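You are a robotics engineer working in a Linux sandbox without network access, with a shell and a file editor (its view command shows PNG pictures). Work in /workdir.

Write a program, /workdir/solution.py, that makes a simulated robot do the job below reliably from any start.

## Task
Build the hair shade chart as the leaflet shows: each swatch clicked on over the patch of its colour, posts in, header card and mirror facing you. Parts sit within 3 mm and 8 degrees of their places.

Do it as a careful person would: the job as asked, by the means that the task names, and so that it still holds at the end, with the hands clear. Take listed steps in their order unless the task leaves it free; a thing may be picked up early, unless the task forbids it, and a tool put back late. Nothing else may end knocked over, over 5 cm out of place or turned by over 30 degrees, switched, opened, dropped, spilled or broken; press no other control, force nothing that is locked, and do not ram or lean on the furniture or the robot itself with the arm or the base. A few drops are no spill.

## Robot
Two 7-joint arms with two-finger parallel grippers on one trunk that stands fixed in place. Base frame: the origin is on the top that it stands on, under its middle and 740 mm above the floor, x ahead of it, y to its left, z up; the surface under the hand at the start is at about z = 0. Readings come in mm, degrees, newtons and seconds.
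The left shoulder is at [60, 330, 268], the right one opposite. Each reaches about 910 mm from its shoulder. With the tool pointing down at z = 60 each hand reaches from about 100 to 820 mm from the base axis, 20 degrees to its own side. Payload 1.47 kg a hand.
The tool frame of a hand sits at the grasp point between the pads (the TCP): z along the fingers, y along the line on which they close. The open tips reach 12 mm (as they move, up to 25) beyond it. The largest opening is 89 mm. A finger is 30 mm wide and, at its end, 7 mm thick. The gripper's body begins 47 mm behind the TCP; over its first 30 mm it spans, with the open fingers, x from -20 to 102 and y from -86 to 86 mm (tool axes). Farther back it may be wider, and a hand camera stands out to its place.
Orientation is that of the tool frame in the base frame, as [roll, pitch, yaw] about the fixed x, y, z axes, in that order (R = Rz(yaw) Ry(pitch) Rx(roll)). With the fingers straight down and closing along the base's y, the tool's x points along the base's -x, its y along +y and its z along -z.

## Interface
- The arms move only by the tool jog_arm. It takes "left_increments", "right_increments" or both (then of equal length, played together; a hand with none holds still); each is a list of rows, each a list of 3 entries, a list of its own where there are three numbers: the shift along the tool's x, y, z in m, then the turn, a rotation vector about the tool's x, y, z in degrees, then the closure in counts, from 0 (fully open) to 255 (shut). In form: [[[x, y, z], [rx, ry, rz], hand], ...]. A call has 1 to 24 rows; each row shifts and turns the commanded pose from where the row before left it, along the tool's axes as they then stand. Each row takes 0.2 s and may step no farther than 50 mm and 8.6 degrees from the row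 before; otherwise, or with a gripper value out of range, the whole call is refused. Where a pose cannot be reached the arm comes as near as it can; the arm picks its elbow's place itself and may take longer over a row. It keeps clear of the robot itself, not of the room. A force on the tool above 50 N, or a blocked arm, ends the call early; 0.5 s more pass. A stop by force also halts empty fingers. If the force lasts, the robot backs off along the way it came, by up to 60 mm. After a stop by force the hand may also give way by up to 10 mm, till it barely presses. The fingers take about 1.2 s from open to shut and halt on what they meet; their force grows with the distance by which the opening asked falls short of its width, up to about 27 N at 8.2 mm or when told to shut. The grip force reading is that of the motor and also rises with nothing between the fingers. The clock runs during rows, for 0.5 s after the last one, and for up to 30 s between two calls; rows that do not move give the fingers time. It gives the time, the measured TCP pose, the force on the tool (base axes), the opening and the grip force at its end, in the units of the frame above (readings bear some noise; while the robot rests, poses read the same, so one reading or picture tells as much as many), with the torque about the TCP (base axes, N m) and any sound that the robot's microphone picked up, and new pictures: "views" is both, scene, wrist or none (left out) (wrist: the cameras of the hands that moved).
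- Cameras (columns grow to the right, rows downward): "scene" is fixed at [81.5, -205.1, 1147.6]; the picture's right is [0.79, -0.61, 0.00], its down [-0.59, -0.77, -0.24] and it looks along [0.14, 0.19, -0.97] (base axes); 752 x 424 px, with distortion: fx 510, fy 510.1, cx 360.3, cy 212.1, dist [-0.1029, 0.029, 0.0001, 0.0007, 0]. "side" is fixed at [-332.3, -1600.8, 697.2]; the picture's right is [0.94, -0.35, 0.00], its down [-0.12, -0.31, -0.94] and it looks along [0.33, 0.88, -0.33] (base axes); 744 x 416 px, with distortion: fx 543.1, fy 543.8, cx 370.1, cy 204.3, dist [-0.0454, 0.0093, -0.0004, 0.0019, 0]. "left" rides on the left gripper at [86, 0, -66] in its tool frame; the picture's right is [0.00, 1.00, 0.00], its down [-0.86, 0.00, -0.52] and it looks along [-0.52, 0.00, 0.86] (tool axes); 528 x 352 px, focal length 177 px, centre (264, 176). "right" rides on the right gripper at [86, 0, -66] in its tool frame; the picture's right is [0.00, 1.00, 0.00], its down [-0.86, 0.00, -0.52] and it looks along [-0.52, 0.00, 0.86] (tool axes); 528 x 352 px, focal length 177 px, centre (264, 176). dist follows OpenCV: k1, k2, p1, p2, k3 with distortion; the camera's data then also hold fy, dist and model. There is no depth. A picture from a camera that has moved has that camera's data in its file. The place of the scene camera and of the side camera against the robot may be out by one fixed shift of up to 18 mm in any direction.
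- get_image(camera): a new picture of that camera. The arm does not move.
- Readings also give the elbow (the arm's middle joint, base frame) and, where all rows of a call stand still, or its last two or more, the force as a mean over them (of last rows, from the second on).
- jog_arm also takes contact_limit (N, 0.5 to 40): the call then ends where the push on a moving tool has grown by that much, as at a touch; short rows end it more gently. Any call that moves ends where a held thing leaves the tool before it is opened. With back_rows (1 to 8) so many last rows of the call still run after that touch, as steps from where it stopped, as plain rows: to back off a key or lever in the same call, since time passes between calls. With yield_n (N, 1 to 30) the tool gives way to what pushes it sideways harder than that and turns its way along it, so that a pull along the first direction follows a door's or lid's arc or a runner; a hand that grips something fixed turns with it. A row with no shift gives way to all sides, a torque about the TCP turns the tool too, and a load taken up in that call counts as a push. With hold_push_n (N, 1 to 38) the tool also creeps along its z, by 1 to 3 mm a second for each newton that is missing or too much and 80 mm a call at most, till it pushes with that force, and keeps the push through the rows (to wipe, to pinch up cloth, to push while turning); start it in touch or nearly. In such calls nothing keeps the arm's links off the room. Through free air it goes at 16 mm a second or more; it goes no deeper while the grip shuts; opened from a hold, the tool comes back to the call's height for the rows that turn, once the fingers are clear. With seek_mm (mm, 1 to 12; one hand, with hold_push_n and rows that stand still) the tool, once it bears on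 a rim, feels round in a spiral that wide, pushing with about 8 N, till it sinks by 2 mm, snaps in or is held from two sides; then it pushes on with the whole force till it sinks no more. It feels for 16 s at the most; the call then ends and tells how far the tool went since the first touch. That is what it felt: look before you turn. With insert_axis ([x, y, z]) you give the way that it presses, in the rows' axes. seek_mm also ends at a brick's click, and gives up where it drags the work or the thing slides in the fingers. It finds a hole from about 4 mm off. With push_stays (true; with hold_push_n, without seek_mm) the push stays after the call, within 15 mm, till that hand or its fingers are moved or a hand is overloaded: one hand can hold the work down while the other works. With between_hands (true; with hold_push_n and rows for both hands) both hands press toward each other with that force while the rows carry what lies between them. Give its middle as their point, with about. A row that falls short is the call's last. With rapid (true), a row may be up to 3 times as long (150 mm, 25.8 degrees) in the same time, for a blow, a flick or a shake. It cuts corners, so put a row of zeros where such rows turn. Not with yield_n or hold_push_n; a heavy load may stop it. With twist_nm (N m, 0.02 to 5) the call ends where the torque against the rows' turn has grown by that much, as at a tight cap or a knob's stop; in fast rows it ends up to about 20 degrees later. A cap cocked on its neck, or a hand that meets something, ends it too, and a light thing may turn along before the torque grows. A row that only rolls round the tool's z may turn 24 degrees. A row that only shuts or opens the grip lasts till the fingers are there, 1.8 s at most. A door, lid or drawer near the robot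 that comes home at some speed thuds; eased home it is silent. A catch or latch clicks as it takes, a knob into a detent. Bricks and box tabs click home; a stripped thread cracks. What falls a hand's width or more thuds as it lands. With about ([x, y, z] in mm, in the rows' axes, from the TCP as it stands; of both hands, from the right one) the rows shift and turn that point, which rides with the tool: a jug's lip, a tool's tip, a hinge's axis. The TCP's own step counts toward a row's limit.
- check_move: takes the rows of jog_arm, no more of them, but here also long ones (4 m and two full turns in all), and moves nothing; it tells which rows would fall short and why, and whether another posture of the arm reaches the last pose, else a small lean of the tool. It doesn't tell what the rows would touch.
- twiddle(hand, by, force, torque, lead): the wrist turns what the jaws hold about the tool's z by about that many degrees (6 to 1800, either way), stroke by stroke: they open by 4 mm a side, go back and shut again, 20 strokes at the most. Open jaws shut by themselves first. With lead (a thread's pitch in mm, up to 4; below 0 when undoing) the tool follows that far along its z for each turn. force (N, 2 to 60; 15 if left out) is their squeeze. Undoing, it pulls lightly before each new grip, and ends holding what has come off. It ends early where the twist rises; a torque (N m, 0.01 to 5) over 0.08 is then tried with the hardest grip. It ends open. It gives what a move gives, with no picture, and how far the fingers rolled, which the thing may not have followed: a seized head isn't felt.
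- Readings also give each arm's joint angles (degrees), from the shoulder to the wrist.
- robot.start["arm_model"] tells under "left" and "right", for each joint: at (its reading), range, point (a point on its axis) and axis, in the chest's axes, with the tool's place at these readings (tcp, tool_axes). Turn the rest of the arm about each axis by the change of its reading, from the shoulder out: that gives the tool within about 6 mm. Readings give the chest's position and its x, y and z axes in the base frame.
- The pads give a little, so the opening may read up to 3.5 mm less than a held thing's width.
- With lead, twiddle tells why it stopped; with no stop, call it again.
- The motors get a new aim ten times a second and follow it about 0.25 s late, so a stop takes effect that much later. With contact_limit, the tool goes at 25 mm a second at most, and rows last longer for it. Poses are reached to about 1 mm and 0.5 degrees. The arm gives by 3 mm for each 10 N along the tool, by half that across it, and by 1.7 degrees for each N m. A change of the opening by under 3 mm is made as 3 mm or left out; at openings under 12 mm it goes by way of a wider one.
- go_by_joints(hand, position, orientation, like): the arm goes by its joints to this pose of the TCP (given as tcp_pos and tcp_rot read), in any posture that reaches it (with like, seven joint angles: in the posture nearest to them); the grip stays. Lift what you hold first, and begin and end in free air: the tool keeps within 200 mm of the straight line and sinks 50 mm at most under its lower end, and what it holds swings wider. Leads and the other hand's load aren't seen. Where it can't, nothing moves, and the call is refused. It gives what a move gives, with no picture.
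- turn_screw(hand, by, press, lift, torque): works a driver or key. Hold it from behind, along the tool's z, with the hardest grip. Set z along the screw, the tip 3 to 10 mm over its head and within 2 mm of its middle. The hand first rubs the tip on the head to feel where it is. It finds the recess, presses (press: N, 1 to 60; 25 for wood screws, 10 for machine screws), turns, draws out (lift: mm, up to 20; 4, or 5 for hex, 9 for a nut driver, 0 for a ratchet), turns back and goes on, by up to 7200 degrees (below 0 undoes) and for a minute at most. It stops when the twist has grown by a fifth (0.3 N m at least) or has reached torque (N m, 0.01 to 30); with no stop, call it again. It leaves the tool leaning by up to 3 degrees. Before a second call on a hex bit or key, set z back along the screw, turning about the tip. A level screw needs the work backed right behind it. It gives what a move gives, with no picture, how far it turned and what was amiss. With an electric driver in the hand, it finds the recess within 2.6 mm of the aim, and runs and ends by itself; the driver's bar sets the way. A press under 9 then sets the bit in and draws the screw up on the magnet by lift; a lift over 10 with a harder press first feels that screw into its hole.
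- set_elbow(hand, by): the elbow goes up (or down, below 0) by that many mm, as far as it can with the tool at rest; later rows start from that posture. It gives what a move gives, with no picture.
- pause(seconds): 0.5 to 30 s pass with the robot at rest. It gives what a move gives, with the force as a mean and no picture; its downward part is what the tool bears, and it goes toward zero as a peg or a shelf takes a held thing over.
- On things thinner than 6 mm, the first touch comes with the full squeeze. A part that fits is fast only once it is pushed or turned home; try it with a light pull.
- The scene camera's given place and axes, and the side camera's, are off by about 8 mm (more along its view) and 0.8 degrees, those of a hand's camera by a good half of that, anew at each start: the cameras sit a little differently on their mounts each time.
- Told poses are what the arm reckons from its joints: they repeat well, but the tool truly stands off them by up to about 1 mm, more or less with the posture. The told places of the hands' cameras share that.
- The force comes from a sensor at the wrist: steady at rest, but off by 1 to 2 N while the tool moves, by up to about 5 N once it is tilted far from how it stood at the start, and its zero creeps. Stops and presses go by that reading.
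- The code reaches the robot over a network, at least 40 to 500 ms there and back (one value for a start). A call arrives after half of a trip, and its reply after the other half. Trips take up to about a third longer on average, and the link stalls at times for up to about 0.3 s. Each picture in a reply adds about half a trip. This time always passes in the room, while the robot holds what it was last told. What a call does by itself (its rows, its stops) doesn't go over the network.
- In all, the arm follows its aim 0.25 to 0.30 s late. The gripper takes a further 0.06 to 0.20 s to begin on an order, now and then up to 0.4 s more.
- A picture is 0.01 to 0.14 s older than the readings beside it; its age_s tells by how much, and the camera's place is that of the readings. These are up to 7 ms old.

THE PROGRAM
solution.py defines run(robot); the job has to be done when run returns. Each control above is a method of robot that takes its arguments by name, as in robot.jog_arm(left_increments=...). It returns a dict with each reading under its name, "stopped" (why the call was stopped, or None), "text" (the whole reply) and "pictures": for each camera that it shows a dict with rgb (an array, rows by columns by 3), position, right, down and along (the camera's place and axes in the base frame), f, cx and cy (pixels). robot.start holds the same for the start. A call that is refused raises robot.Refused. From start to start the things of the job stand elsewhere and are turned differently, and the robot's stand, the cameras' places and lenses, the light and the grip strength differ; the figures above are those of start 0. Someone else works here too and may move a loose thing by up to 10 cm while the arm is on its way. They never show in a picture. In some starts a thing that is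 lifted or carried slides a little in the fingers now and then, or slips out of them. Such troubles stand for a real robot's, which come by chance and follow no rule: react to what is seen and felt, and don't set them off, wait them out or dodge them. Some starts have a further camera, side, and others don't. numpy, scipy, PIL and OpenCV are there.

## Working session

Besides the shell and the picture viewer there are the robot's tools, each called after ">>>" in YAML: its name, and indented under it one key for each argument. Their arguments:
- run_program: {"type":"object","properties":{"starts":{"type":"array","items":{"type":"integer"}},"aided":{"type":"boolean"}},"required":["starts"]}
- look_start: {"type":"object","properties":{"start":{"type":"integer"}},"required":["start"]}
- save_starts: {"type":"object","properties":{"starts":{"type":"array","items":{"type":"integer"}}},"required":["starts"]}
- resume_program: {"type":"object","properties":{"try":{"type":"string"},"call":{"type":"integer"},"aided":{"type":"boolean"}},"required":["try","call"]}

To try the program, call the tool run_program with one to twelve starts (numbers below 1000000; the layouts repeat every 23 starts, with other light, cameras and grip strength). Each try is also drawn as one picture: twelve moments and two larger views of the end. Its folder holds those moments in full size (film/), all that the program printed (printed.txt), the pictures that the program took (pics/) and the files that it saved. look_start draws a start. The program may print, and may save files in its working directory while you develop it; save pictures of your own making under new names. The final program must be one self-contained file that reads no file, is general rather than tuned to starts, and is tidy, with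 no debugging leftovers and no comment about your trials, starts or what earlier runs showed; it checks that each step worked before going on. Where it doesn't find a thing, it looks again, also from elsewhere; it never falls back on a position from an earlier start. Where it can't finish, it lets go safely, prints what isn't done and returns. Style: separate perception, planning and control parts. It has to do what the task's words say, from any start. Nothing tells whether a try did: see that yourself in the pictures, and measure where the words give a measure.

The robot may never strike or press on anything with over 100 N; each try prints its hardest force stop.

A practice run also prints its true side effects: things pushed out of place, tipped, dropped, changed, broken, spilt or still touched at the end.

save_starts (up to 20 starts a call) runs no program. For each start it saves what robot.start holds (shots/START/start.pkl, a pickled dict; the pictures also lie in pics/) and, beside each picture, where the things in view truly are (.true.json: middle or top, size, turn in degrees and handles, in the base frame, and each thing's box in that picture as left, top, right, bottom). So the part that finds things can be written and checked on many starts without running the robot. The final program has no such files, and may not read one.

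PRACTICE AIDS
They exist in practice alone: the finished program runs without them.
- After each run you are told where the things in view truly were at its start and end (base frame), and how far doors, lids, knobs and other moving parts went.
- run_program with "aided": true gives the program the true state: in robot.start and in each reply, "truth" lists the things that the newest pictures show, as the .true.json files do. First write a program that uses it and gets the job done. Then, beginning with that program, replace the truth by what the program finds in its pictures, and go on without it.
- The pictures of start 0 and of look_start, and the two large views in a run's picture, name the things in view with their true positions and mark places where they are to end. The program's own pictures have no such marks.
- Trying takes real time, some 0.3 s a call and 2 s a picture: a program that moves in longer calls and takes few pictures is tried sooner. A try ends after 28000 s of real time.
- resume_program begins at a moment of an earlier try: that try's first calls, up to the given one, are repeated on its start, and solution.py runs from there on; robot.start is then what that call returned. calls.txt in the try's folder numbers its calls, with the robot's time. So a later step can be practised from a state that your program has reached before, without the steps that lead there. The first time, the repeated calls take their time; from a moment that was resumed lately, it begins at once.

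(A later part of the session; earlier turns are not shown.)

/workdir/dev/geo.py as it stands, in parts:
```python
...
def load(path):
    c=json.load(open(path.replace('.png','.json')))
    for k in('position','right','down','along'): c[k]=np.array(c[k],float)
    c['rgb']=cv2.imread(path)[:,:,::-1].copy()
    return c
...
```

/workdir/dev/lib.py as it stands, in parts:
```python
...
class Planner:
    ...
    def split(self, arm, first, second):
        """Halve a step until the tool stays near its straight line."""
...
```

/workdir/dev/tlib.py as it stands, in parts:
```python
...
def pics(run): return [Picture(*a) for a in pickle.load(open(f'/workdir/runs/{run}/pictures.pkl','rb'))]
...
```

View /tmp/retry_a.png

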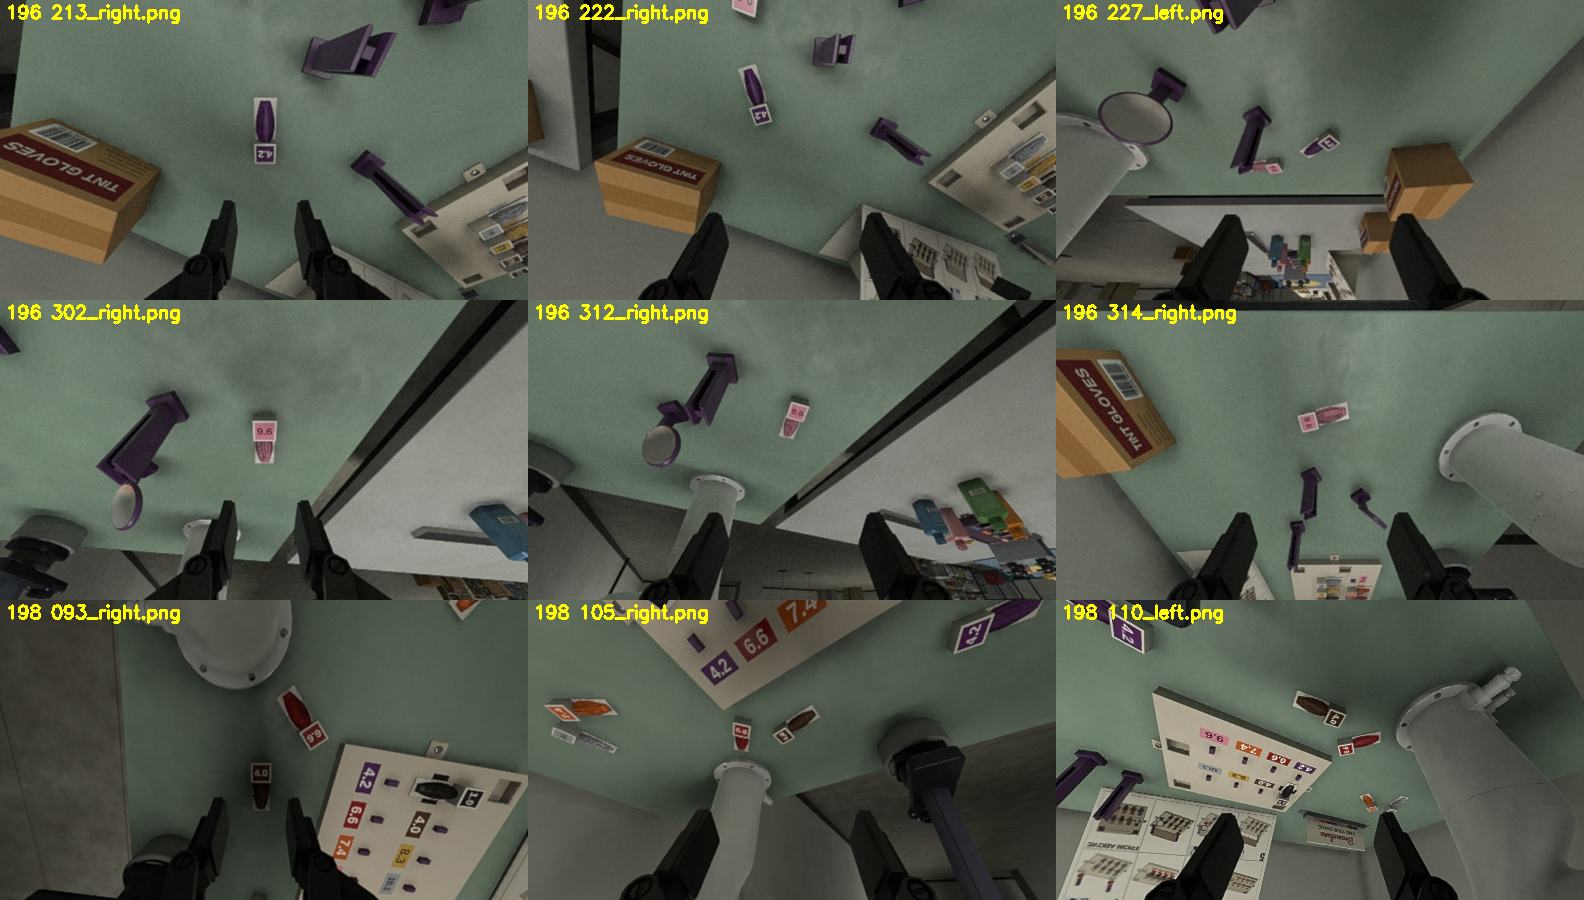

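View /tmp/retry_b.png

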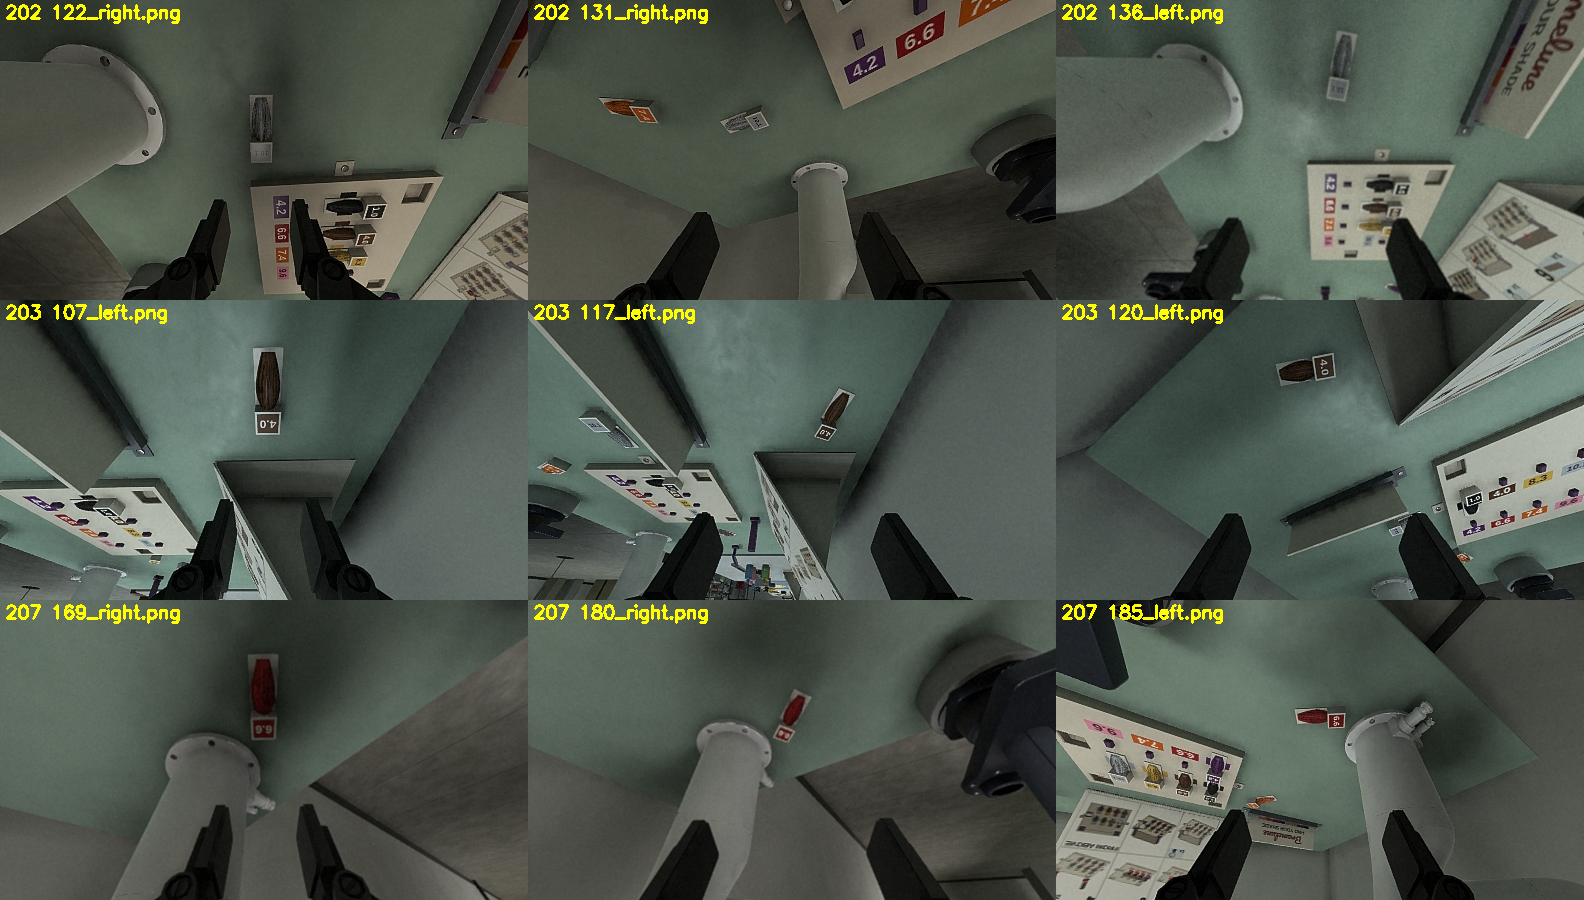

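```bash
cd /workdir && python3 - <<'E'
import cv2,numpy as np,glob,os,json
def seq(s):
    return ''.join({'jog_arm':'j','go_by_joints':'G','get_image':'I'}[l.split()[3]] for l in open(f'runs/048_start{s}/calls.txt'))
def pic(s,c):
    q=seq(s); pics=sorted(p for p in glob.glob(f'runs/048_start{s}/pics/*.png') if not os.path.basename(p).startswith('000'))
    return pics[q[:c-1].count('I')]
for s,cs in ((196,(179,199)),(196,(264,287)),(198,(72,93)),(202,(99,118)),(203,(84,102)),(207,(142,170,198,218))):
    for c in cs:
        p=pic(s,c); j=json.load(open(p[:-4]+'.json'))
        print(s,c,os.path.basename(p),np.round(j['position']),np.round(j['along'],2),np.round(j['right'],2))
q=seq(207); pics=sorted(p for p in glob.glob('runs/048_start207/pics/*.png') if not os.path.basename(p).startswith('000'))
n=q[:169].count('I'); ims=[]
for p in pics[n:n+9]:
    im=cv2.resize(cv2.imread(p),(528,352))[:320]; cv2.putText(im,os.path.basename(p),(5,18),0,0.6,(0,255,255),2); ims.append(im)
cv2.imwrite('/tmp/retry_c.png',np.vstack([np.hstack(ims[i:i+3]) for i in (0,3,6)]))
E
sed -n 165,220p runs/048_start207/calls.txt | tr '\n' ';'
```

```text
196 179 213_right.png [ 391. -311.  214.] [ 0.39  0.34 -0.86] [-0.65  0.76  0.  ]
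196 199 234_right.png [ 517. -253.  213.] [-0.37 -0.36 -0.86] [ 0.7  -0.71 -0.  ]
196 264 302_right.png [ 454. -357.  188.] [-0.7  -0.17 -0.69] [ 0.23 -0.97 -0.  ]
196 287 326_right.png [ 433. -361.  213.] [-0.5  -0.12 -0.86] [ 0.23 -0.97 -0.  ]
198 72 093_right.png [106. 236. 233.] [ 0.04 -0.28 -0.96] [ 0.99  0.16 -0.  ]
198 93 117_right.png [141.  74. 188.] [-0.09  0.72 -0.69] [-0.99 -0.13 -0.  ]
202 99 122_right.png [237. 362. 214.] [-0.03 -0.51 -0.86] [ 1.   -0.06 -0.  ]
202 118 144_right.png [269. 405. 233.] [-0.04 -0.27 -0.96] [ 0.99 -0.16 -0.  ]
203 84 107_left.png [632. 329. 188.] [-0.02 -0.72 -0.69] [ 1.   -0.03 -0.  ]
203 102 128_left.png [718. 315. 189.] [-0.27 -0.67 -0.69] [ 0.93 -0.37 -0.  ]
207 142 169_right.png [121. 146. 188.] [-0.45  0.56 -0.7 ] [-0.78 -0.62 -0.  ]
207 170 201_right.png [-32. 173. 161.] [ 0.72  0.48 -0.51] [-0.55  0.83 -0.  ]
207 198 231_right.png [115. 144. 161.] [-0.48  0.71 -0.52] [-0.83 -0.55  0.  ]
207 218 252_right.png [132.  96. 214.] [-0.29  0.42 -0.86] [-0.83 -0.56  0.  ]
165 303.9 s go_by_joints;166 305.7 s go_by_joints;167 307.9 s go_by_joints;168 310.5 s go_by_joints;169 312.4 s go_by_joints;170 312.5 s get_image;171 313.4 s jog_arm;172 317.3 s jog_arm;173 317.3 s get_image;174 318.7 s jog_arm;175 320.8 s jog_arm;176 323.3 s go_by_joints;177 325.8 s go_by_joints;178 327.3 s go_by_joints;179 329.2 s go_by_joints;180 331.1 s go_by_joints;181 332.5 s go_by_joints;182 335.0 s go_by_joints;183 336.7 s go_by_joints;184 336.8 s get_image;185 338.9 s go_by_joints;186 342.2 s go_by_joints;187 343.7 s go_by_joints;188 345.2 s go_by_joints;189 345.3 s get_image;190 347.0 s go_by_joints;191 348.5 s go_by_joints;192 349.5 s go_by_joints;193 349.6 s get_image;194 362.3 s jog_arm;195 364.4 s go_by_joints;196 367.6 s go_by_joints;197 368.7 s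 go_by_joints;198 368.8 s get_image;199 369.7 s jog_arm;200 374.1 s jog_arm;201 374.1 s get_image;202 375.8 s jog_arm;203 380.4 s jog_arm;204 381.3 s go_by_joints;205 382.7 s jog_arm;206 384.8 s jog_arm;207 386.2 s go_by_joints;208 386.3 s get_image;209 389.3 s go_by_joints;210 391.4 s go_by_joints;211 393.4 s go_by_joints;212 393.4 s get_image;213 396.1 s go_by_joints;214 396.2 s get_image;215 404.4 s jog_arm;216 408.2 s go_by_joints;217 411.8 s go_by_joints;218 411.9 s get_image;219 412.8 s jog_arm;220 418.2 s jog_arm;
```

View /tmp/retry_c.png

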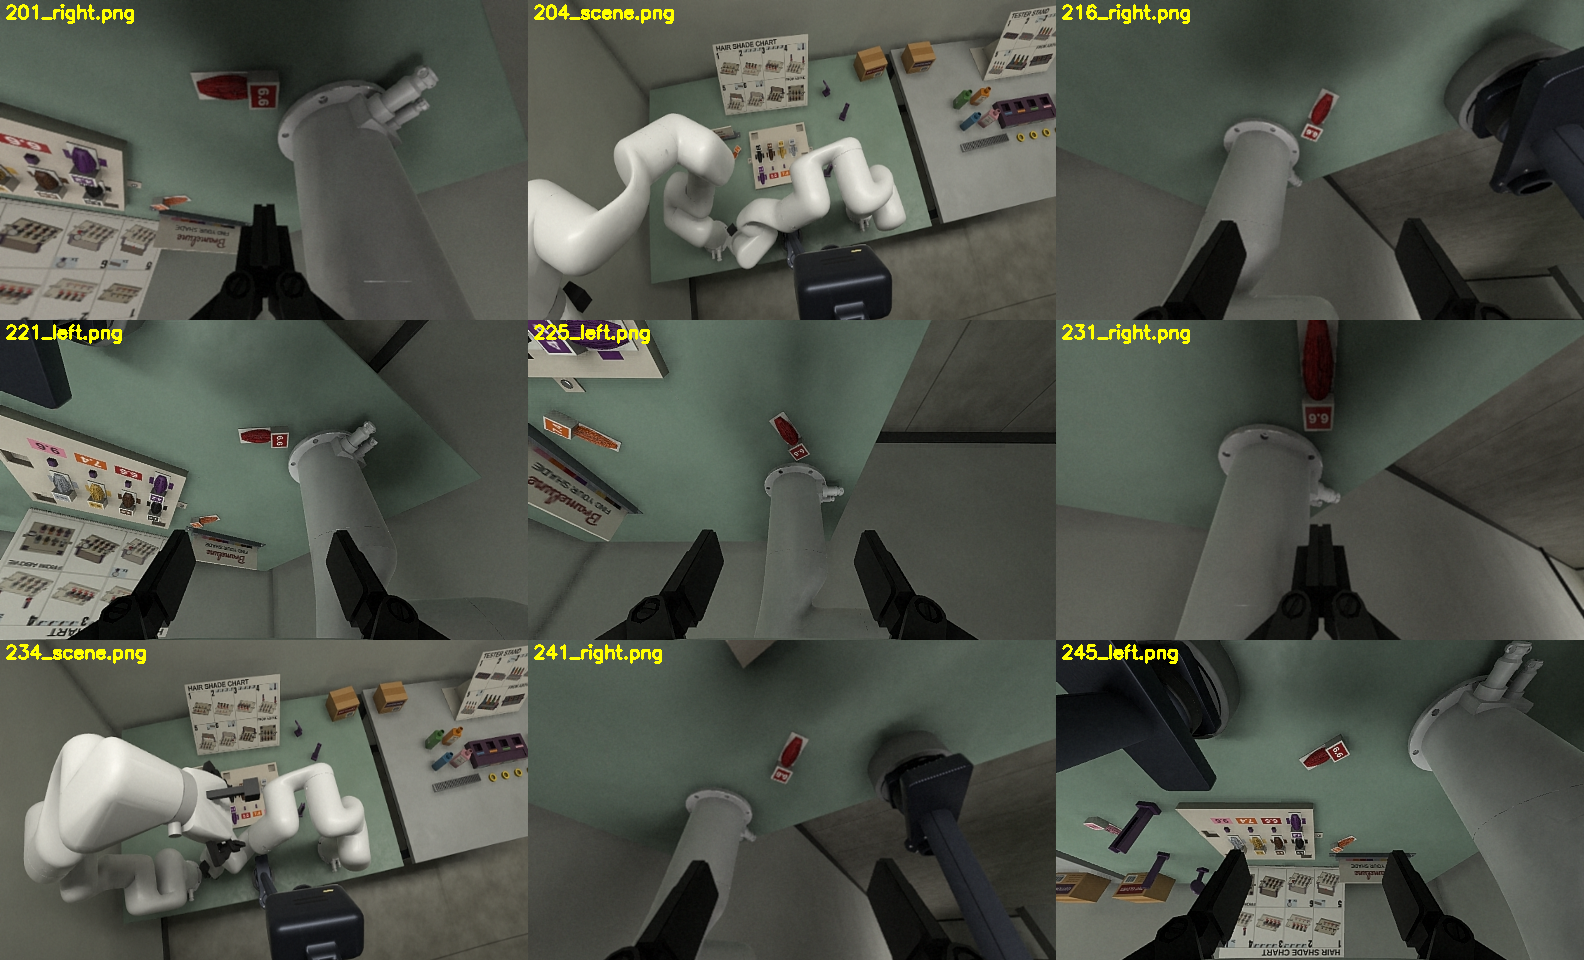

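```bash
cd /workdir && cmp solution.py runs/048_start207/solution.py && echo identical && md5sum solution.py && grep -n "open(\|pickle\|truth\|time\.sleep" solution.py; grep -n "print(" solution.py
```

```text
identical
246b8a8859d605008573eb0e3999aae2  solution.py
2231:                print(f'Trying again: {trouble}.')
2271:                    print(f'Trouble: {trouble}.')
2299:        print(f'The chart is not built: {trouble}.')
2302:    print(f'Not fitted: {", ".join(undone)}.' if undone else 'The chart is built.')
```

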